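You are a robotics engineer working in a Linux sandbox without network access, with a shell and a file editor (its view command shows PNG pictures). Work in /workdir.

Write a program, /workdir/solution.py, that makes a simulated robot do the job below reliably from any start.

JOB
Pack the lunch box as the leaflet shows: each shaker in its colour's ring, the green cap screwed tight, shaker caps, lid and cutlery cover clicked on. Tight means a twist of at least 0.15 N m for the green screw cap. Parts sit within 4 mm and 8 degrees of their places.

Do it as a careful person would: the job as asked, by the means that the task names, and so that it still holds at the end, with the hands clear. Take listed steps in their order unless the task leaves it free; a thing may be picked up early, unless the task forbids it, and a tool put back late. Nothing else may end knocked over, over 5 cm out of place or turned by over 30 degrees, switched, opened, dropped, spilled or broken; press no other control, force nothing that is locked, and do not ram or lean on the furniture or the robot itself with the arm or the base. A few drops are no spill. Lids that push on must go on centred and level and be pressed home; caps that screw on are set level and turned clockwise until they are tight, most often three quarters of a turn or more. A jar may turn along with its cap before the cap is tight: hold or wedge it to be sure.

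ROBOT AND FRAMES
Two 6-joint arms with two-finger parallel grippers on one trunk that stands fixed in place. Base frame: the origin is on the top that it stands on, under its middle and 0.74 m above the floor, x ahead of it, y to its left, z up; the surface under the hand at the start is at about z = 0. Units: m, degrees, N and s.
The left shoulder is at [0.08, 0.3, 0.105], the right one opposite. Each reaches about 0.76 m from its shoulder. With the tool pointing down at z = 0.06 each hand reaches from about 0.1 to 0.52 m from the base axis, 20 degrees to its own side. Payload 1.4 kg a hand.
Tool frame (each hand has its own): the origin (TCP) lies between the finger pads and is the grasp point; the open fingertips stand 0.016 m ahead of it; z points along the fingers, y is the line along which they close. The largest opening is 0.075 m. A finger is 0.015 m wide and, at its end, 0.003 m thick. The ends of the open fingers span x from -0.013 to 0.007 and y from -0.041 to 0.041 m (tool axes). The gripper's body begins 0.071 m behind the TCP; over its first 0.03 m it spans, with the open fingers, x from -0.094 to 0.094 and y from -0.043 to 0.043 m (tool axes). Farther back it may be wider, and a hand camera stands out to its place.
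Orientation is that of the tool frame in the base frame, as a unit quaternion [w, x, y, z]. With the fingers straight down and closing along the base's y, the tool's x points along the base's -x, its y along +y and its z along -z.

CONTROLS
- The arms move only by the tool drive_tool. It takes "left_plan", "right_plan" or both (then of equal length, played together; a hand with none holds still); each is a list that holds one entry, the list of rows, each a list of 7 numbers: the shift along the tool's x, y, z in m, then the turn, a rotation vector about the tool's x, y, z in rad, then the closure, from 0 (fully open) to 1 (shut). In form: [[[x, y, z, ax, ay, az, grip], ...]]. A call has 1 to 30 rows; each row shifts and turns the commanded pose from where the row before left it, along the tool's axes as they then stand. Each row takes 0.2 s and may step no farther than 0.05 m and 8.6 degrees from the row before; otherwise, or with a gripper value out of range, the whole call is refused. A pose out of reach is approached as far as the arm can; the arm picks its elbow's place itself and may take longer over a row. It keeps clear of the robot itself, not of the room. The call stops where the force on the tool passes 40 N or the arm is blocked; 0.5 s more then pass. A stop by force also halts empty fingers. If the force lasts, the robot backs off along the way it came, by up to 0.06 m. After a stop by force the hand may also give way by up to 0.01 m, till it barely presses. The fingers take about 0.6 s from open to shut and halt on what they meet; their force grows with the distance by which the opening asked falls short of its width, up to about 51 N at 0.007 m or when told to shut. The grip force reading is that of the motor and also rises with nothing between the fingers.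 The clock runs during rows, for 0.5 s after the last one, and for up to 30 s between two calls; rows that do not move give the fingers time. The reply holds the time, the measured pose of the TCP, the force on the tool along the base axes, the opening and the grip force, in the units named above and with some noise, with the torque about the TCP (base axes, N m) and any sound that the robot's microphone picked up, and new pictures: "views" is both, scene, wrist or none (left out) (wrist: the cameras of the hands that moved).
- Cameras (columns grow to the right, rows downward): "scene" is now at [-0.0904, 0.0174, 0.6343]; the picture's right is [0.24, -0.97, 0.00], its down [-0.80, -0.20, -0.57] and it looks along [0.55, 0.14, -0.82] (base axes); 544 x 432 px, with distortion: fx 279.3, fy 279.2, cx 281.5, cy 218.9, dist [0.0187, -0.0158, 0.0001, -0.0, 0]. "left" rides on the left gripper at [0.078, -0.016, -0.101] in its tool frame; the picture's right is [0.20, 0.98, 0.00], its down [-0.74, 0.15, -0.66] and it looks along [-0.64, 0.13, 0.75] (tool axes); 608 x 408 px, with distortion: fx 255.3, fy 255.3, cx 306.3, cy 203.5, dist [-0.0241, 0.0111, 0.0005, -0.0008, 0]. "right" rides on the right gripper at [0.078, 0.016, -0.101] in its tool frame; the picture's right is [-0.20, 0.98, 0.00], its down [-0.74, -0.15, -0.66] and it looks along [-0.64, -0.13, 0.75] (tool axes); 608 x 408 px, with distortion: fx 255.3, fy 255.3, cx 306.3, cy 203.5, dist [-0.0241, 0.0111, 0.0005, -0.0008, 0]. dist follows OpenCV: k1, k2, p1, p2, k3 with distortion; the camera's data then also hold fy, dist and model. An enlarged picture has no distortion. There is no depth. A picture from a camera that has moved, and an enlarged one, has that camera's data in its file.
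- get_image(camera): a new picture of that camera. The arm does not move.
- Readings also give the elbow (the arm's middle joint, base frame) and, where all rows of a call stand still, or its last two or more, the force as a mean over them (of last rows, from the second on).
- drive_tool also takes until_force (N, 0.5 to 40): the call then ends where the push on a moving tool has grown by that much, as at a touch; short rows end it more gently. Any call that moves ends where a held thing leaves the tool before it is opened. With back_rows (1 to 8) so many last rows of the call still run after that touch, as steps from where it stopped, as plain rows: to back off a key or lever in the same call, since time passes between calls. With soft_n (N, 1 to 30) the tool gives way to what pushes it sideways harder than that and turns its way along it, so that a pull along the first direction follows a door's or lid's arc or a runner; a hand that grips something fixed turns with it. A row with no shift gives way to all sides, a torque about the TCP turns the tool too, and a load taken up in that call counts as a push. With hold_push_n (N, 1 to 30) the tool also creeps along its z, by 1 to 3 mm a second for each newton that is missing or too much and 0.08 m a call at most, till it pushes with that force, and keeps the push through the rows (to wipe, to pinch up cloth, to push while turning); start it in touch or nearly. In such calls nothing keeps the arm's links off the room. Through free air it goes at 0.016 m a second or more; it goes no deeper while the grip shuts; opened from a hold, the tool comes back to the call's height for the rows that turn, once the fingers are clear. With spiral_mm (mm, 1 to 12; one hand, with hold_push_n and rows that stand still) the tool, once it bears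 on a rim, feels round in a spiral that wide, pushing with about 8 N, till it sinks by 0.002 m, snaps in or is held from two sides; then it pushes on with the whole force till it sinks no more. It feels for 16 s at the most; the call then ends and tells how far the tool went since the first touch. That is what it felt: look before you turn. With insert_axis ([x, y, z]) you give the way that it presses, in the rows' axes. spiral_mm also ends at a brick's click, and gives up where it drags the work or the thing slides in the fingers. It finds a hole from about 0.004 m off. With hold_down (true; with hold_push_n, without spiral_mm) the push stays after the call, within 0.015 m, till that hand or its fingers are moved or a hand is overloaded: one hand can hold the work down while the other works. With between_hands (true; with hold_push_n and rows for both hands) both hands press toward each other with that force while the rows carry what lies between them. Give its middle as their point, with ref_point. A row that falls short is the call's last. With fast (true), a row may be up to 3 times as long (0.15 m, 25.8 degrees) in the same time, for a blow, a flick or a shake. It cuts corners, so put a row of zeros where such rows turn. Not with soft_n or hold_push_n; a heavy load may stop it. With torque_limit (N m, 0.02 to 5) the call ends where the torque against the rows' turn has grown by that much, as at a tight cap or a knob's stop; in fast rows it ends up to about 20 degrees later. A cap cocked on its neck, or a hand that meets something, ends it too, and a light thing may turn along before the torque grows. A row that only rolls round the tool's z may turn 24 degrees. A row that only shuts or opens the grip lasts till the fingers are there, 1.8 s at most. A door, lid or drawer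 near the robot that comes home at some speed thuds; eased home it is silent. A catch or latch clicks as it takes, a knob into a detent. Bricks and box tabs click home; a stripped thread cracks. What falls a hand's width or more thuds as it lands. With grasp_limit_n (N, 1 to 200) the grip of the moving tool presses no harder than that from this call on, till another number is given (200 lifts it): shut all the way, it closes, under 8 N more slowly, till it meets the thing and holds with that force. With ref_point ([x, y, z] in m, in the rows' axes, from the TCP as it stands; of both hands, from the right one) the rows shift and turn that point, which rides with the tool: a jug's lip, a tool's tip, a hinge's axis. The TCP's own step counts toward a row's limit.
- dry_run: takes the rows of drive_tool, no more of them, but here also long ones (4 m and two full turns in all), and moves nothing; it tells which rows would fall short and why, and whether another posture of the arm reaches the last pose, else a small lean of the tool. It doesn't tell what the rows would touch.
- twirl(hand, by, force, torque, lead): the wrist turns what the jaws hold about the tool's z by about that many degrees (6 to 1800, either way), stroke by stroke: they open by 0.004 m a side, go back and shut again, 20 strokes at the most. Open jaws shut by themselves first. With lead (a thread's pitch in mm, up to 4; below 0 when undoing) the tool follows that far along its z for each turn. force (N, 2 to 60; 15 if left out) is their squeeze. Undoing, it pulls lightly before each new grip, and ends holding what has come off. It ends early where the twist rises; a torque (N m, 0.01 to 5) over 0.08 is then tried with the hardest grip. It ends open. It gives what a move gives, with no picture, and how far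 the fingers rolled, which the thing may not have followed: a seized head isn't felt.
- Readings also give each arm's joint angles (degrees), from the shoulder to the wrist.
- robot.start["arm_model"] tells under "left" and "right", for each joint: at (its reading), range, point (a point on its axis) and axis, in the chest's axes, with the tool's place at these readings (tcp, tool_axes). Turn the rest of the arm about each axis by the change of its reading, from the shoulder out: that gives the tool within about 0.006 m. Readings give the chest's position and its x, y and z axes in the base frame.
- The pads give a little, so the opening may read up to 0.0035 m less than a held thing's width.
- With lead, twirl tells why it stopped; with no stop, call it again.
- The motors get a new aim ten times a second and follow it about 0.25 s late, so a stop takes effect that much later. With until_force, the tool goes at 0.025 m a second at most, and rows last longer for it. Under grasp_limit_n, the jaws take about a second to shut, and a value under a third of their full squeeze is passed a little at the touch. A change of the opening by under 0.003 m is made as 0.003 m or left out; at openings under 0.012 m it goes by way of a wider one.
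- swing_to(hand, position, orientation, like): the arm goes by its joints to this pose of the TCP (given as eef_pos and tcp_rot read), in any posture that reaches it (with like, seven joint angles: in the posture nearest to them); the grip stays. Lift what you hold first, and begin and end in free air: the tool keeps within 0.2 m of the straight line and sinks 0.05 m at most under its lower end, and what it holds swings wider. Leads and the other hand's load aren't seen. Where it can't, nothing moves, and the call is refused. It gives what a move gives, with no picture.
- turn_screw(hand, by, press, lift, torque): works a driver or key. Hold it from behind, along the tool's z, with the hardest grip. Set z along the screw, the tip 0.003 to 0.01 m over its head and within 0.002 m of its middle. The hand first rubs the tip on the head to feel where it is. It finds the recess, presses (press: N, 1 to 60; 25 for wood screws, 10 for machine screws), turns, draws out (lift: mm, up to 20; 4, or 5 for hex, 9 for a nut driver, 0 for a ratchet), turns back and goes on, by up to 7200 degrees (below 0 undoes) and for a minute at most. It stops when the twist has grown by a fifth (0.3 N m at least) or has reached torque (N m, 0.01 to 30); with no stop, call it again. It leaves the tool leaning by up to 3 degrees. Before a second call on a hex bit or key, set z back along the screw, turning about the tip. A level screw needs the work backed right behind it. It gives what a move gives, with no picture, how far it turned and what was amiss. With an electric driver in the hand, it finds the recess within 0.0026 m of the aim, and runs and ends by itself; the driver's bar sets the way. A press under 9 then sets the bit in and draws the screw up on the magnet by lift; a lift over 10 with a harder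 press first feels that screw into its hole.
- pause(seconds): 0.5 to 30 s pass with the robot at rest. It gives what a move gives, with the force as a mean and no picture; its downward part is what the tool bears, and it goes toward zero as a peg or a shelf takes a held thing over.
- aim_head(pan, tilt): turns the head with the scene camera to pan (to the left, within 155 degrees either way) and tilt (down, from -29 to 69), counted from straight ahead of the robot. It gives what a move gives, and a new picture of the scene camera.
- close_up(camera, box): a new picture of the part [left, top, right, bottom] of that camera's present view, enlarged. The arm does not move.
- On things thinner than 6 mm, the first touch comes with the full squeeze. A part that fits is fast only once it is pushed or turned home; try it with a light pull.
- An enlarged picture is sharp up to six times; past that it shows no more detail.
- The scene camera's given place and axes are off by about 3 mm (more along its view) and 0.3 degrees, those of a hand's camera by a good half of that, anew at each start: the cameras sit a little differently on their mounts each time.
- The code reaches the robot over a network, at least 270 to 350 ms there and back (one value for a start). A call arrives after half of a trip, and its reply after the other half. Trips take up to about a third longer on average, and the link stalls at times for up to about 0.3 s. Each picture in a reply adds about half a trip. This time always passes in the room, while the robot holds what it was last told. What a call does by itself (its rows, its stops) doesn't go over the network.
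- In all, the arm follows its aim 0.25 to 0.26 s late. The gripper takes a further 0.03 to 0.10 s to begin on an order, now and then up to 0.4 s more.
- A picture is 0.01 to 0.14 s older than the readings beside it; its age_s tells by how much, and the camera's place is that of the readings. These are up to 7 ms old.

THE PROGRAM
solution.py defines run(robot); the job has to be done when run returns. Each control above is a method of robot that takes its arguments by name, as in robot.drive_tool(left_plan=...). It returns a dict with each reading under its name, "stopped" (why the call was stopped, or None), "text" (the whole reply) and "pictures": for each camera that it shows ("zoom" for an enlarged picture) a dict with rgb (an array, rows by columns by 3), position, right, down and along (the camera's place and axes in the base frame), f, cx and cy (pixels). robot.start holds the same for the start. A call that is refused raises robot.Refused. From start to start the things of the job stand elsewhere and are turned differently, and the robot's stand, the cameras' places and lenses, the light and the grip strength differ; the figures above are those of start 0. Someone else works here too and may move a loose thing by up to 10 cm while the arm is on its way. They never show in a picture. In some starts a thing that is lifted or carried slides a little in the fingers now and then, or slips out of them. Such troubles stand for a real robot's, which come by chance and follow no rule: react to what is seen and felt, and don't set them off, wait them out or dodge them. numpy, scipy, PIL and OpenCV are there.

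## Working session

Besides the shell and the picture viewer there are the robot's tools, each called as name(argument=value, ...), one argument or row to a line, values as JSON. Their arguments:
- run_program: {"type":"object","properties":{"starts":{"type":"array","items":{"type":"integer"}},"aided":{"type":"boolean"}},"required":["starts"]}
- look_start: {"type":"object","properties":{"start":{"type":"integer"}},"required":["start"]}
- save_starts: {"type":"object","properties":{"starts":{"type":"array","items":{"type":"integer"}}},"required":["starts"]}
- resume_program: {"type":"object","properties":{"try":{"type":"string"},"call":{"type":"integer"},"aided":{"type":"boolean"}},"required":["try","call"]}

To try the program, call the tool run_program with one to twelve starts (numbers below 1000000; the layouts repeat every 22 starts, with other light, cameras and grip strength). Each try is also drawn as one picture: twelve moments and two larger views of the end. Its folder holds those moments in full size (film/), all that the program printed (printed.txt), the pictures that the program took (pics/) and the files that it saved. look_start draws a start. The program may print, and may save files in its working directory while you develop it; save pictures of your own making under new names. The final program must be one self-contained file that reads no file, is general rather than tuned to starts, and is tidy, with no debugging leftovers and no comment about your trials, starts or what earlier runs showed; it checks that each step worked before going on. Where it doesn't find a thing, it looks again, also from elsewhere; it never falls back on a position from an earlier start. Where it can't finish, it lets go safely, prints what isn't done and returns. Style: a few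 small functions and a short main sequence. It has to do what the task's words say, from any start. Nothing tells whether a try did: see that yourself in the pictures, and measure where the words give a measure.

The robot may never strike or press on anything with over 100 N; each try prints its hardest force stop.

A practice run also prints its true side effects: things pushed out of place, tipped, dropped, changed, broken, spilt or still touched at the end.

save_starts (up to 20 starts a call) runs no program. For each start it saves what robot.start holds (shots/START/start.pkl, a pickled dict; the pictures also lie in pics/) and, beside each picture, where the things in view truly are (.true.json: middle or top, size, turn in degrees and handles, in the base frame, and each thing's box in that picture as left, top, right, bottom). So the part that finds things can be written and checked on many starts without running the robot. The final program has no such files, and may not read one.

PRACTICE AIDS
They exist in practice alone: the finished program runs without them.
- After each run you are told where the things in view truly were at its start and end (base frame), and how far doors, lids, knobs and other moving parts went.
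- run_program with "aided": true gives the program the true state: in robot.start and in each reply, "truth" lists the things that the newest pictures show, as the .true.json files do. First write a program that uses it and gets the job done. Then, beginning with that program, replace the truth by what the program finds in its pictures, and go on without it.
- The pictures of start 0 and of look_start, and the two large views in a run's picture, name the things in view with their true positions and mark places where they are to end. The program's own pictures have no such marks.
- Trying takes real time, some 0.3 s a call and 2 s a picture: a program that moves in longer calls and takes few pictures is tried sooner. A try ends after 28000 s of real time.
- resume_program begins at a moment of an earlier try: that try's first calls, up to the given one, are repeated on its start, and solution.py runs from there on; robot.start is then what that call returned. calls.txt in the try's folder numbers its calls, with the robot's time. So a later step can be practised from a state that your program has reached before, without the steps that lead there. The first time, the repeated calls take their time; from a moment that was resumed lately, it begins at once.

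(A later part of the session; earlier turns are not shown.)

```bash
cd /workdir; ls; ls src dev; wc -l src/*; ls runs | tail -20
```

```text
dev
pics
runs
shots
solution.py
src
start0
tmp
dev:
__pycache__
at.py
brief.py
build.py
calls.py
ed.py
harness.py
held.py
kin.py
lib.py
mont.py
rect.py
replay.py
sh.sh
sv.py
top.py
util.py
wrapper.py
x.py

src:
a_geometry.py
b_solids.py
c_parts.py
d_fit.py
e_kin.py
f_search.py
g_arm.py
h_scene.py
i_route.py
j_calibrate.py
k_plan.py
l_moves.py
m_job.py
   66 src/a_geometry.py
  117 src/b_solids.py
  109 src/c_parts.py
  199 src/d_fit.py
   99 src/e_kin.py
   72 src/f_search.py
  194 src/g_arm.py
  122 src/h_scene.py
  107 src/i_route.py
  104 src/j_calibrate.py
  105 src/k_plan.py
  496 src/l_moves.py
  129 src/m_job.py
 1919 total
024_start33
024_start48
024_start57
025_start15
025_start17
025_start19
025_start49
025_start50
025_start51
025_start52
025_start79
026_start50
027_start101
027_start31
027_start34
027_start36
027_start39
027_start40
027_start55
027_start74
```

```bash
cd /workdir; cat src/a_geometry.py src/b_solids.py src/c_parts.py
```

```text
"""Packs the lunch box as its leaflet shows. Lengths are in mm, angles in degrees; a pose is a 4 x 4 matrix."""
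from collections import namedtuple
from contextlib import suppress
from copy import copy
from functools import cached_property, lru_cache
from itertools import product

import cv2
import numpy as np
from numpy.linalg import inv, norm
from scipy.optimize import least_squares
from scipy.spatial import ConvexHull
from scipy.spatial.distance import cdist
from scipy.spatial.transform import Rotation

cv2.setNumThreads(1)


# ---------------------------------------------------------------- poses

def pose(shift=(0, 0, 0), turn=(0, 0, 0)):
    """The pose with this shift and this rotation vector."""
    result = np.eye(4)
    result[:3, :3] = cv2.Rodrigues(np.radians(np.asarray(turn, float)))[0]
    result[:3, 3] = shift
    return result


def shift(x=0.0, y=0.0, z=0.0):
    return pose((x, y, z))


def turn(x=0.0, y=0.0, z=0.0):
    return pose(turn=(x, y, z))


def twist(of):
    """The shift and the rotation vector of a pose, as six numbers."""
    return np.r_[of[:3, 3], Rotation.from_matrix(of[:3, :3]).as_rotvec(degrees=True)]


def carried(by, points):
    return np.asarray(points, float) @ by[:3, :3].T + by[:3, 3]


def apart(first, second):
    """How far two poses lie from each other, seen from above."""
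    return norm(first[:2, 3] - second[:2, 3])


def heading(vector):
    return np.degrees(np.arctan2(vector[1], vector[0]))


def wrapped(angle, period=360.0):
    return (angle + period / 2) % period - period / 2


def lean(of):
    """The angle between a pose's z axis and the upright."""
    return np.degrees(np.arccos(np.clip(of[2, 2], -1, 1)))


def level(of, z=None):
    """The upright pose at the same place and with the same heading."""
    return pose((of[0, 3], of[1, 3], of[2, 3] if z is None else z), (0, 0, heading(of[:, 0])))
# ---------------------------------------------------------------- solids

def block(length, width, low, high, x=0.0, y=0.0):
    return np.array([(x + i * length / 2, y + j * width / 2, z) for i in (-1, 1) for j in (-1, 1) for z in (low, high)])


def lathe(profile, x=0.0, y=0.0, sides=24):
    """The points of a round body, from pairs of radius and height."""
    angle = np.arange(sides) * 2 * np.pi / sides
    return np.vstack([np.c_[x + r * np.cos(angle), y + r * np.sin(angle), np.full(sides, z)] for r, z in profile])


def drum(radius, low, high, x=0.0, y=0.0):
    return lathe([(radius, low), (radius, high)], x, y)


def globe(radius):
    return lathe([(radius * np.cos(a), radius * np.sin(a)) for a in np.radians(np.arange(-81, 82, 18))], sides=20)


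def rounded(length, width, low, high, radius, x=0.0, y=0.0):
    """A block with all edges rounded."""
    corners = block(length - 2 * radius, width - 2 * radius, low + radius, high - radius, x, y)
    bulge = lathe([(radius * np.cos(a), radius * np.sin(a)) for a in np.radians([-90, -60, -30, 0, 30, 60, 90])], sides=12)
    return (corners[:, None] + bulge).reshape(-1, 3)


class Solid:
    """A convex body of one colour, less a convex hollow that opens where it meets the body's faces."""

    def __init__(self, colour, points, hollow=None):
        self.colour = colour
        self.points = np.asarray(points, float)
        self.middle = (self.points.min(0) + self.points.max(0)) / 2
        self.radius = norm(self.points - self.middle, axis=1).max()
        hulls = [ConvexHull(p) for p in (points, hollow) if p is not None]
        self.planes = [np.unique(hull.equations.round(5), axis=0) for hull in hulls]
        self.edges = np.concatenate([self._edges(hull) for hull in hulls])
        if hollow is not None:
            outer, inner = self.planes
            self.planes[1] = inner[norm(inner[:, None] - outer, axis=2).min(1) > 1e-3]

    @staticmethod
    def _edges(hull):
        """For each edge: its two ends and the normals of its two faces."""
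        face, corner = np.nonzero(hull.neighbors > np.arange(len(hull.neighbors))[:, None])
        ends = [hull.points[hull.simplices[face, (corner + k) % 3]] for k in (1, 2)]
        normals = [hull.equations[face, :3], hull.equations[hull.neighbors[face, corner], :3]]
        return np.stack(ends + normals, 1)[(normals[0] * normals[1]).sum(1) < 0.9999]

    @staticmethod
    def _span(planes, eye, rays):
        """Where rays enter and leave a convex hull, and the faces there."""
        slope = rays @ planes[:, :3].T
        reach = -(planes[:, :3] @ eye + planes[:, 3]) / np.where(slope == 0, 1e-12, slope)
        enter, leave = np.where(slope < 0, reach, -np.inf), np.where(slope >= 0, reach, np.inf)
        return enter.max(1), leave.min(1), planes[enter.argmax(1), :3], -planes[leave.argmin(1), :3]

    def hit(self, eye, rays):
        """How far unit rays go to this solid (infinite where they miss it), and its normal there."""
        depth, normal = np.full(len(rays), np.inf), np.zeros((len(rays), 3))
        way = self.middle - eye
        near = way @ way - (rays @ way) ** 2 < self.radius ** 2
        if near.any():
            enter, leave, facing, _ = self._span(self.planes[0], eye, rays[near])
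            if len(self.planes) > 1:
                first, last, _, inner = self._span(self.planes[1], eye, rays[near])
                through = (first <= enter + 0.01) & (last > enter)
                enter, facing = np.where(through, last, enter), np.where(through[:, None], inner, facing)
            depth[near], normal[near] = np.where((enter < leave - 0.01) & (enter > 0), enter, np.inf), facing
        return depth, normal

    def distance(self, points):
        """How far points lie outside this solid, at the least."""
        outside = [(points @ planes[:, :3].T + planes[:, 3]).max(-1) for planes in self.planes]
        return outside[0] if len(outside) == 1 else np.maximum(outside[0], -outside[1])

    def rim(self, count):
        """Points round the footprint: their places, their outward normals, and the solid's bottom and top there."""
        corners = self.points[ConvexHull(self.points[:, :2]).vertices, :2]
        sides = np.roll(corners, -1, 0) - corners
        lengths = norm(sides, axis=1)
        ends = np.sqrt(lengths).cumsum()
        mark = (np.arange(count) + 0.5) * ends[-1] / count
        side = np.searchsorted(ends, mark)
        places = corners[side] + sides[side] * (1 - (ends[side] - mark) / np.sqrt(lengths[side]))[:, None]
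        normals = sides[side, ::-1] * (1, -1) / lengths[side, None]
        spans = [self._span(self.planes[0], np.r_[point, 0], np.array([[0, 0, 1.0]]))[:2] for point in places - 1.2 * normals]
        return places, normals, np.array(spans)[..., 0]


def cast(bodies, eye, rays):
    """Traces unit rays to bodies (pairs of solids and pose). Gives depth, colour name and normal for each ray."""
    depth, colour, normal = np.full(len(rays), np.inf), np.full(len(rays), 'wood', 'U8'), np.zeros((len(rays), 3))
    for solids, at in bodies:
        own_eye, own_rays = carried(inv(at), eye), rays @ at[:3, :3]
        for solid in solids:
            reach, facing = solid.hit(own_eye, own_rays)
            nearer = reach < depth
            depth[nearer], colour[nearer], normal[nearer] = reach[nearer], solid.colour, facing[nearer] @ at[:3, :3].T
    return depth, colour, normal


def clearance(points, margins, bodies):
    """For each set of points: how far all of them keep from the table and from the bodies, beyond their margins."""
    gaps = points[..., 2] - margins + 8
    low, high = (points - margins[:, None]).min((0, 1)) - 20, (points + margins[:, None]).max((0, 1)) + 20
    for solids, at in bodies:
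        for solid in solids:
            corners = carried(at, solid.points)
            if (corners.min(0) > high).any() or (corners.max(0) < low).any():
                continue
            near = ((points - carried(at, solid.middle)) ** 2).sum(-1) < (solid.radius + margins + 20) ** 2
            if near.any():
                apart = solid.distance(carried(inv(at), points[near])) - np.broadcast_to(margins, near.shape)[near]
                gaps[near] = np.minimum(gaps[near], apart)
    return np.minimum(gaps.min(-1), 20)
# ---------------------------------------------------------------- parts

# For each colour: its tint less that of the table's wood, and how much that varies.
COLOURS = {
    'wood': ((0, 0, 0), (0.45, 0.04, 0.06)),
    'teal': ((-0.5, -0.85, 0.27), (0.6, 0.22, 0.08)),
    'white': ((0.25, -0.12, 0.21), (0.3, 0.04, 0.05)),
    'black': ((-1.3, -0.08, 0.17), (0.3, 0.1, 0.1)),
    'steel': ((-0.27, -0.11, 0.18), (0.2, 0.04, 0.05)),
    'green': ((-0.33, -0.55, -0.65), (0.4, 0.12, 0.2)),
    'orange': ((-0.29, 0.43, -0.58), (0.4, 0.08, 0.2)),
    'tomato': ((-0.33, 0.18, -1.2), (0.4, 0.06, 0.3)),
    'blue': ((-0.15, -0.62, 0.65), (0.4, 0.14, 0.12)),
    'yellow': ((-0.1, 0.02, -0.39), (0.3, 0.1, 0.11)),
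    'amber': ((-0.69, 0.1, -0.6), (0.3, 0.05, 0.18)),
    'slate': ((-0.23, -0.21, 0.47), (0.35, 0.06, 0.06)),
    'walnut': ((-1.0, 0.18, -0.15), (0.3, 0.06, 0.08)),
    'oak': ((-0.4, 0.06, -0.12), (0.3, 0.05, 0.08)),
    'robot': ((-1.2, -0.1, 0.2), (0.4, 0.1, 0.1)),
}
LIGHT = 5  # A grip under so many newtons is one for soft food.


class Kind:
    """A kind of thing, with its origin under its middle and x along its length.

    It looks the same after a turn by `period` (0: round). The first `telling` solids are those to search for, in
    steps of `step`, at the height `foot`; a find needs that `merit`. Each of the `holds` is a heading, a place along
    and across it, and the width there; the fingers cover the heights `pads` and close with `force`."""

    def __init__(self, solids, period, step, telling=1, merit=0.45, foot=0, holds=(), pads=(0, 0), force=50):
        self.solids, self.period, self.step, self.merit, self.foot = solids, period, step, merit, foot
        self.holds, self.pads, self.force, self.soft = holds, pads, force, force < LIGHT
        self.rims = [(solid.colour, *solid.rim(32 // telling)) for solid in solids[:telling]]
        self.hem = np.concatenate([np.c_[places, spans[:, k]] for _, places, _, spans in self.rims for k in (0, 1)])
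        self.points = np.concatenate([solid.points for solid in solids])
        self.radius, self.height = norm(self.points[:, :2], axis=1).max(), self.points[:, 2].max()
        self.thin = np.ptp(self.points[:, 1]) < 5


def ring(colour, bore, x):
    """A ring on the box's floor, with its lead-in."""
    return [Solid(colour, drum(bore + 3, FLOOR, 11.1, x, ROW), drum(bore, FLOOR, 11.1, x, ROW)),
            Solid(colour, drum(bore + 3, 11.1, 13.3, x, ROW), lathe([(bore, 11.1), (bore + 2.8, 13.3)], x, ROW))]


def slot(angle, wall):
    """The two ribs on a wall of the box that take a divider."""
    profile = ((2, FLOOR), (5, FLOOR), (2, 35.5), (5, 39.5), (4.2, 39.5))
    return [Solid('teal', carried(turn(z=angle), [(x, side * y, z) for x in (wall - 5, wall) for y, z in profile])) for side in (-1, 1)]


def shaker(colour):
    solids = [Solid(colour, drum(10, 0, 35.5)), Solid('steel', lathe([(8.1, 35.5), (8.1, 40.5), (7, 42.7)]))]
    return Kind(solids, 0, 2.5, 2, holds=[(0, 0, 0, 20)], pads=(19, 35), force=25)


def shaker_cap(colour):
    return Kind([Solid(colour, lathe([(11.9, 0), (11.9, 11.2), (7, 12)]))], 0, 2.5, holds=[(0, 0, 0, 23.8)], pads=(1.5, 11))


def cutlery(colour, head):
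    solids = [Solid(colour, rounded(93, 10.2, 0, 8, 2.8, -21)), Solid(colour, head)]
    return Kind(solids, 360, 3, 2, foot=12, holds=[(0, -5, 0, 10), (180, 5, 0, 10)], pads=(1, 8), force=25)


def divider(length, notch, place):
    """It is held toward one end, so that the hand's camera sees that end."""
    solids = [Solid('white', np.r_[block(length, 3, 2, 34), block(length - 4, 3, 0, 36)], block(4, 3, notch, notch + 18))]
    return Kind(solids, 180, 5, foot=6, holds=[(0, place, 0, 3)], pads=(18, 36))


FLOOR, ROW = 3.6, 35.75
POT_X, SALT_X, PEPPER_X, SEATS_X = 28.6, 66.6, 95.3, (88.7, 22.9, 55.8)
BOX = Kind([Solid('teal', block(226, 146, 0, 42), block(220, 140, FLOOR, 42)),
            *ring('white', 10.75, SALT_X), *ring('black', 10.75, PEPPER_X), *ring('teal', 20.75, POT_X),
            *slot(0, 110), *slot(90, 70), *slot(180, 110), *slot(270, 70),
            *(Solid('teal', drum(11, FLOOR, 5.5, x, -ROW), drum(8, FLOOR, 5.5, x, -ROW)) for x in SEATS_X)], 360, 9,
           holds=[(angle, 25, across, 3) for angle, across in ((0, 71.5), (0, -71.5), (180, 71.5), (180, -71.5))], pads=(26, 42))
LID = Kind([Solid('teal', block(233.5, 153.5, 0, 25)),
            Solid('teal', np.r_[block(149.5, 55.5, 25, 35.8), block(145.3, 51.3, 38, 38)], block(144.5, 50.5, 25, 38)),
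            Solid('teal', block(144.5, 2.6, 25, 34.3))], 180, 9, holds=[(0, 0, 0, 55.5)], pads=(27, 38))
COVER = Kind([Solid('white', block(157, 62.6, 0, 9)), Solid('white', block(48.5, 11.4, 9, 20))], 180, 5,
             holds=[(0, 0, 0, 12), (90, 0, 0, 50)], pads=(10.5, 20))
LONG_DIVIDER, SHORT_DIVIDER = divider(219, 18, -55), divider(139, 0, -24)
ICE_PACK = Kind([Solid('blue', rounded(92, 45, 0, 36, 3.5))], 180, 5, holds=[(0, 0, 0, 45)], pads=(19, 33), force=25)
FRITTATA = Kind([Solid('yellow', rounded(43, 43, 0, 30, 3))], 90, 4, holds=[(0, 0, 0, 43)], pads=(13, 28), force=3)
TOMATO = Kind([Solid('tomato', globe(12.3) + (0, 0, 12))], 0, 2.5, holds=[(0, 0, 0, 24)], pads=(7, 18), force=3)
POT = Kind([Solid('amber', drum(20, 0, 34)), Solid('white', lathe([(17.2, 34), (17.2, 42.7), (16, 44)]), drum(14, 34, 44))],
           0, 2.5, 2, holds=[(0, 0, 0, 40)], pads=(18, 34), force=15)
SALT, PEPPER, WHITE_CAP, BLACK_CAP = shaker('white'), shaker('black'), shaker_cap('white'), shaker_cap('black')
GREEN_CAP = Kind([Solid('green', lathe([(21.2, 0), (21.2, 11.9), (18.5, 15.5)]))], 0, 3, holds=[(0, 0, 0, 43)], pads=(1.5, 12))
SPOON = cutlery('green', lathe([(6, 0.2), (10, 8)]) * (2.24, 1, 1) + (46, 0, 0))
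FORK = cutlery('orange', np.r_[block(31.5, 20, 2.5, 5.5, 51.75), block(1, 9, 2.5, 5.5, 25.5)])

LEAFLET = Kind([Solid('teal', carried(turn(y=30), block(0.6, 94.5, 13, 75, -0.3, -150))),
                Solid('white', [(x, y, z) for x, z in ((0, 0), (151, 262), (186, 0)) for y in (-213, 213)])], 360, 8)
BOARD = Kind([Solid('walnut', block(240, 226, 0, 10)), Solid('yellow', block(214, 200, 10, 40))], 180, 9, merit=0.2)
TRAY = Kind([Solid('slate', block(146, 62, 0, 6))], 180, 6)
DISH = Kind([Solid('white', block(163, 46, 0, 6))], 180, 5)
RACK = Kind([Solid('oak', block(100, 15, 0, 19, 0, y)) for y in (-31, -13, 13, 31)], 180, 5)
REST = Kind([Solid('oak', block(10, 86, 0, 12, x)) for x in (-42, 42)], 180, 5)
RACKED = Kind([Solid('white', block(219, 3, 6, 42, 0, 22)), Solid('white', block(139, 3, 6, 42, 0, -22)), *RACK.solids], 360, 5, 2)

THINGS = {'leaflet': LEAFLET, 'box': BOX, 'lid': LID, 'cover': COVER, 'rack': RACK, 'long divider': LONG_DIVIDER,
          'short divider': SHORT_DIVIDER, 'board': BOARD, 'tray': TRAY, 'dish': DISH, 'ice pack': ICE_PACK,
          'frittata 1': FRITTATA, 'frittata 2': FRITTATA, 'tomato 1': TOMATO, 'tomato 2': TOMATO, 'tomato 3': TOMATO,
          'pot': POT, 'salt shaker': SALT, 'pepper shaker': PEPPER, 'green cap': GREEN_CAP, 'white cap': WHITE_CAP,
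          'black cap': BLACK_CAP, 'spoon': SPOON, 'fork': FORK, 'rest': REST}
```

```bash
cd /workdir; cat src/d_fit.py src/f_search.py
```

```text
# ---------------------------------------------------------------- pictures and outline fitting

TINT_AXES = np.float32([[1 / 3, 1 / 3, 1 / 3], [1, -1, 0], [0, -1, 1]])


def tints(rgb):
    """Log brightness, log red over green and log blue over green: light and exposure only add to these."""
    return np.log(np.float32(rgb) + 6) @ TINT_AXES.T


class View:
    """A picture without distortion, with its camera's pose and what of the robot may hide things in it."""

    def __init__(self, picture):
        self.focal = np.array([picture['f'], picture.get('fy', picture['f'])])
        self.centre = np.array([picture['cx'], picture['cy']])
        self.lens = np.array([[self.focal[0], 0, self.centre[0]], [0, self.focal[1], self.centre[1]], [0, 0, 1]])
        self.rgb = picture['rgb']
        if picture.get('dist') is not None:
            self.rgb = cv2.undistort(self.rgb, self.lens, np.array(picture['dist'], float))
        self.size = np.array(self.rgb.shape[1::-1])
        self.smooth = cv2.GaussianBlur(np.float32(self.rgb), (0, 0), 0.7)
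        axes = Rotation.from_matrix(np.c_[picture['right'], picture['down'], picture['along']])
        self.pose = pose(1000 * np.array(picture['position']), axes.as_rotvec(degrees=True))
        self.screens, self._likeness = [], {}

    @cached_property
    def tint(self):
        """The picture's tints less that of the table, which is found as the one that explains most wood and paper."""
        whole = tints(self.smooth)
        ground = self.at_height(np.mgrid[:self.size[1]:8, :self.size[0]:8].transpose(1, 2, 0)[..., ::-1], 0)
        near = norm(ground - (250, 150, 0), axis=2) < 800
        tint = whole[::8, ::8][near | (near.mean() < 0.1)]
        guesses = np.mgrid[0.02:0.33:0.02, -0.5:-0.19:0.02].reshape(2, -1).T
        bare, paper = (cdist(guesses + offset, tint[:, 1:]) < 0.05 for offset in ((0, 0), (-0.1, 0.19)))
        best = ((bare.sum(1) + 0.8 * paper.sum(1) + 20) * np.exp(-50 * ((guesses - (0.18, -0.33)) ** 2).sum(1))).argmax()
        wood = np.r_[np.median(tint[:, 0]) + 0.3, guesses[best]]
        near = tint[(norm(tint[:, 1:] - wood[1:], axis=1) < 0.06) & (tint[:, 0] > wood[0] - 1)]
        return whole - np.float32(np.median(near, 0) if len(near) > 100 else wood)

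    def likeness(self, colour):
        """A picture of how well each pixel matches a colour, from 0 to 100."""
        if colour not in self._likeness:
            tint, spread = np.float32(COLOURS[colour])
            off = cv2.transform(np.square((self.tint - tint) / spread), np.ones((1, 3)))
            self._likeness[colour] = np.int16(100 / (1 + (off / 6) ** 3))
        return self._likeness[colour]

    def shows(self, colour, points):
        """How well the picture matches a colour at rows of points, from 0 to 1; -1 outside the picture."""
        local = cv2.transform(np.float32(points), self.lens @ inv(self.pose)[:3])
        depth = np.maximum(local[..., 2], 1e-3)
        found = cv2.remap(self.likeness(colour), local[..., 0] / depth, local[..., 1] / depth, cv2.INTER_NEAREST, borderValue=-100)
        return found / np.float32(100)

    @property
    def eye(self):
        return self.pose[:3, 3]

    def pixels(self, points):
        local = carried(inv(self.pose), points)
        return local[..., :2] / np.maximum(local[..., 2:], 1e-3) * self.focal + self.centre

    def rays(self, pixels):
        flat = (np.asarray(pixels, float) - self.centre) / self.focal
        rays = np.concatenate([flat, np.ones_like(flat[..., :1])], -1) @ self.pose[:3, :3].T
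        return rays / norm(rays, axis=-1, keepdims=True)

    def at_height(self, pixels, z):
        rays = self.rays(pixels)
        return self.eye + rays * (z - self.eye[2]) / np.minimum(rays[..., 2:], -1e-3)

    def inside(self, pixels, margin=4):
        return ((pixels > margin) & (pixels < self.size - 1 - margin)).all(-1)

    def crop(self, points):
        """The box in the picture to enlarge for these points."""
        pixels = np.clip(self.pixels(points), 0, self.size)
        half = self.size * np.clip((np.ptp(pixels, axis=0) + 24) / self.size, 1 / 6, 1).max() / 2
        middle = np.clip((pixels.min(0) + pixels.max(0)) / 2, half, self.size - half)
        return [int(edge) for edge in np.r_[middle - half, middle + half]]

    def sample(self, pixels):
        pixels = np.float32(pixels)
        return cv2.remap(self.smooth, pixels[..., 0], pixels[..., 1], cv2.INTER_LINEAR, borderMode=cv2.BORDER_REPLICATE)


class Outline:
    """The points on a body's edges that a view should show, and the change of colour expected across each."""

    def __init__(self, view, solids, at, others=(), most=500):
        self.view = view
        points, along = self._edge_points(solids, at, most)
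        pixels = view.pixels(carried(at, points))
        across = (view.pixels(carried(at, points + 0.1 * along)) - pixels)[:, ::-1] * (1, -1)
        across /= norm(across, axis=1, keepdims=True) + 1e-9
        depth = norm(carried(at, points) - view.eye, axis=1)
        gap = np.maximum(1.5, 0.4 * view.focal[0] / depth)[:, None]
        rays = view.rays(np.r_[pixels - gap * across, pixels, pixels + gap * across])
        traced = cast([(solids, at), *others, *view.screens], view.eye, rays)
        reach, colour, normal = (np.array(np.split(part, 3)) for part in traced)
        reach = np.minimum(reach, 1e4)
        seam = (colour[0] == colour[2]) & ((normal[0] * normal[2]).sum(1) > 0.95) & (abs(reach[0] - reach[2]) < 4)
        keep = (reach[1] > depth - 1.5) & ~seam & (colour != 'robot').all(0)
        self.points, self.across, self.origin = points[keep], across[keep], pixels[keep]
        self.change = np.array([np.subtract(COLOURS[b][0], COLOURS[a][0]) for a, b in colour[::2, keep].T]).reshape(-1, 3)
        self.change[:, 0] = np.sign(self.change[:, 0]) * np.maximum(abs(self.change[:, 0]) - 0.7, 0) / 2
        self.coloured = norm(self.change, axis=1) > 0.1

    def _edge_points(self, solids, at, most):
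        view, eye = self.view, carried(inv(at), self.view.eye)
        start, end, first, second = np.concatenate([solid.edges for solid in solids]).transpose(1, 0, 2)
        horizon = ((start - eye) * first).sum(1) * ((start - eye) * second).sum(1) < 0
        keep = horizon | ((first * second).sum(1) < 0.8)
        start, way = start[keep], (end - start)[keep]
        length = np.r_[0, norm(way, axis=1).cumsum()]
        mark = np.linspace(0, length[-1], 8 * most + 2)[1:-1]
        edge = np.searchsorted(length, mark) - 1
        along = way[edge] / norm(way[edge], axis=1, keepdims=True)
        points = start[edge] + along * (mark - length[edge])[:, None]
        shown = np.flatnonzero(view.inside(view.pixels(carried(at, points))))
        apart = 2.5 * norm(eye) / view.focal[0] / (mark[1] - mark[0])
        shown = shown[::int(max(len(shown) / most, apart, 0.5) + 0.5)]
        return points[shown], along[shown]

    def search(self, span):
        """Looks across each edge point. Gives the offsets (pixels) and strengths of the likely edges there."""
        pitch = max(1.0, span / 16)
        steps = np.arange(-np.ceil(span / pitch) - 4, np.ceil(span / pitch) + 5) * pitch
        line = self.origin[:, None] + steps[:, None] * self.across[:, None]
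        side = self.across[:, None, ::-1] * (1.2, -1.2)
        colours = (self.view.sample(line) + self.view.sample(line + side) + self.view.sample(line - side)) / 3
        profile = tints(colours)
        slope, contrast = (norm(values[:, 4:-2] - values[:, 2:-4], axis=2) for values in (colours, profile))
        before, peak, after = slope[:, :-2], slope[:, 1:-1], slope[:, 2:]
        offset = steps[4:-4] + pitch * np.clip((after - before) / (2 * (2 * peak - before - after) + 1e-6), -0.5, 0.5)
        strength = ((peak >= before) & (peak > after)) * (1 - 1 / (1 + (contrast[:, 1:-1] / 0.07) ** 2))
        step = (profile[:, 6:-2] + profile[:, 7:-1] - profile[:, 2:-6] - profile[:, 1:-7]) / 2
        match = np.einsum('psc,pc->ps', step, self.change) / ((self.change ** 2).sum(1, keepdims=True) + 1e-6)
        return offset, strength * np.where(self.coloured[:, None], np.clip(2.5 * match - 0.2, 0.03, 1), 0.5)

    def misses(self, at):
        """How far each point lies across its edge from where the search began, and how that goes with the pose."""
        tried = [at] + [at @ pose(d[:3], d[3:]) for d in 0.01 * np.eye(6)]
        across = ((self.view.pixels([carried(t, self.points) for t in tried]) - self.origin) * self.across).sum(2)
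        return across[0], (across[1:] - across[0]).T / 0.01


class Fit:
    """Fits a body's pose to its edges in some views.

    `loose` says how far the body may have shifted and turned from the guess, about the pose `pivot` if one is
    given, and `span` how far to look for edges. `score` is the share of colour edges that the pictures bear out,
    `doubt` what is left uncertain."""

    def __init__(self, views, solids, guess, loose, span, others=(), pivot=None, most=500):
        self.guess, self.pose = guess, guess
        self.score, self.count, self.doubt = 0.0, 0, np.maximum(loose, 1e-3)
        lever = np.eye(4) if pivot is None else inv(pivot) @ guess
        seen = np.array([twist(lever @ pose(d[:3], d[3:]) @ inv(lever)) for d in 0.01 * np.eye(6)]) / 0.01 / self.doubt
        self.prior = seen @ seen.T
        for wide in (span, span / 2.5, span / 8):
            self.outlines = [Outline(view, solids, self.pose, others, most) for view in views]
            self.outlines = [outline for outline in self.outlines if len(outline.points) > 5]
            if not self.outlines:
                return
            scales = [self._scale(outline) for outline in self.outlines]
            found = [outline.search(max(wide * s, 4)) for outline, s in zip(self.outlines, scales)]
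            for window in wide * np.array([0.6, 0.4, 0.28, 0.2]):
                self._step(found, scales, window, wide == span)
        self._rate(found, scales)

    def _scale(self, outline):
        """Pixels to the millimetre."""
        return outline.view.focal[0] / np.median(norm(carried(self.pose, outline.points) - outline.view.eye, axis=1))

    def _step(self, found, scales, within, coarse):
        weight = self.prior
        pull = -weight @ twist(inv(self.guess) @ self.pose)
        for outline, (offset, strength), scale in zip(self.outlines, found, scales):
            now, slope = outline.misses(self.pose)
            miss, window = offset - now[:, None], max(within * scale, 0.9)
            belief = strength * np.exp(-0.5 * (miss / window) ** 2)
            belief *= np.where(outline.coloured, 1, 0.3 if coarse else 1)[:, None] / (belief.sum(1, keepdims=True) + 0.15)
            trust = min(30 / len(now), 1) / max(min(window, 2.5), 0.25 * scale) ** 2
            weight = weight + trust * slope.T @ (slope * belief.sum(1, keepdims=True))
            pull = pull + trust * slope.T @ (belief * miss).sum(1)
        step = np.linalg.solve(weight, pull)
        self.pose, self.doubt = self.pose @ pose(step[:3], step[3:]), np.sqrt(np.diag(inv(weight)))

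    def _rate(self, found, scales):
        borne, coloured = [], []
        for outline, (offset, strength), scale in zip(self.outlines, found, scales):
            close = abs(offset - outline.misses(self.pose)[0][:, None]) < max(1.3, 0.7 * scale)
            borne.append(np.minimum((strength * close).max(1) / 0.4, 1))
            coloured.append(outline.coloured)
        borne, coloured = np.concatenate(borne), np.concatenate(coloured)
        self.count = len(borne)
        self.score = np.average(borne, weights=np.where(coloured, 1, 0.15))
# ---------------------------------------------------------------- finding things

def within_reach(points):
    return (np.hypot(points[:, 0] - 60, abs(points[:, 1]) - 300) < 780) & (points[:, 0] > -130)


def vacant(bodies, points):
    """Which points lie outside the hulls of all these bodies."""
    return np.all([(carried(inv(at), points) @ solid.planes[0][:, :3].T + solid.planes[0][:, 3]).max(-1) > 4
                   for solids, at in [*bodies, (STAND, np.eye(4))] for solid in solids], 0)


def rim_match(view, kind, places, z, gap, stride=1):
    """For places (x, y, heading): how well the picture has the kind's colours inside its outline and not outside."""
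    angle = np.radians(places[:, 2])
    spin, middle = np.complex64(np.exp(1j * angle))[:, None], np.complex64(places[:, :2] @ (1, 1j))[:, None]
    steps = []
    for colour, points, normals, spans in kind.rims:
        points, normals = (np.complex64(part[::stride] @ (1, 1j)) * spin for part in (points, normals))
        points += middle
        far_side = ((points - complex(*view.eye[:2])) * normals.conj()).real > 0
        heights = np.where(far_side, *np.float32(z + spans[::stride, ::-1].T))
        probes = (points + way * normals for way in (-gap, gap))
        inner, outer = (view.shows(colour, cv2.merge([probe.real, probe.imag, heights])) for probe in probes)
        steps.append(np.where(np.minimum(inner, outer) < 0, 0.2, inner * (1 - 0.9 * outer)))
    return np.hstack(steps).mean(1)


def candidates(view, kind, z, around, radius, count, taken):
    """The best few places of a kind in one picture, each as its match and its pose."""
    stride = max(1, int(0.6 * kind.step * view.focal[0] / norm(view.eye - np.r_[around[:2], 0])))
    coloured = cv2.dilate(view.likeness(kind.rims[0][0])[::stride, ::stride], np.ones((5, 5))) > 50
    spots = view.at_height(np.argwhere(coloured)[:, ::-1] * stride, z + kind.rims[0][3].mean())
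    spots[:, :2] = (spots[:, :2] / kind.step).round() * kind.step
    near = (norm(spots[:, :2] - around[:2], axis=1) < radius + kind.radius) & within_reach(spots)
    spots = np.unique(spots[near].round(2), axis=0)
    if len(spots):
        ways = spots - view.eye
        spots = spots[cast(view.screens, view.eye, ways / norm(ways, axis=1, keepdims=True))[0] > norm(ways, axis=1)]
    if not len(spots):
        return []
    middle = kind.rims[0][1].mean(0)
    headings = np.arange(0, max(kind.period, 1), np.degrees(1.4 * kind.step / norm(kind.rims[0][1] - middle, axis=1).max()))
    offsets = np.array([np.r_[-turn(z=angle)[:2, :2] @ middle, angle] for angle in headings])
    places = (spots[:, None] * (1, 1, 0) + offsets).reshape(-1, 3)
    for stride, kept in ((4, 1500), (1, 300)):
        batches = np.array_split(places, len(places) // 20000 + 1)
        match = np.concatenate([rim_match(view, kind, batch, z, kind.step, stride) for batch in batches])
        if stride == 1:
            match *= vacant(taken, places * (1, 1, 0) + (0, 0, z + 6))
        best = np.argsort(-match)[:kept]
        places, match = places[best], match[best]
    found = []
    for value, (x, y, angle) in zip(match, places):
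        if value > 0.25 and len(found) < count and all(norm(at[:2, 3] - (x, y)) > 5 * kind.step for _, at in found):
            found.append((value, pose((x, y, z), (0, 0, angle))))
    return found


def search(views, kind, z, around, radius, taken=()):
    """The likely poses of a kind of thing at a height, near a point and outside some bodies, by falling merit."""
    rough = [(value, at, view) for view in views for value, at in candidates(view, kind, z, around, radius, 4, taken)]
    fitted = []
    for _, at, view in sorted(rough, key=lambda item: -item[0])[:10]:
        for guess in (at, at @ turn(z=180)) if kind is BOX else (at,):
            loose = (2 * kind.step, 2 * kind.step, 0, 0, 0, 6 if kind.period else 0)
            fit = Fit([view], kind.solids, guess, loose, 2 * kind.step, most=250)
            place = np.r_[fit.pose[:2, 3], heading(fit.pose[:, 0])]
            match = rim_match(view, kind, place[None], z, 1 + 0.4 * kind.step)[0]
            if norm(place[:2] - around[:2]) < radius and vacant(taken, fit.pose[:3, 3] + (0, 0, 6)):
                fitted.append((np.sqrt(match * fit.score), fit.pose))
    return sorted(fitted, key=lambda item: -item[0])
```

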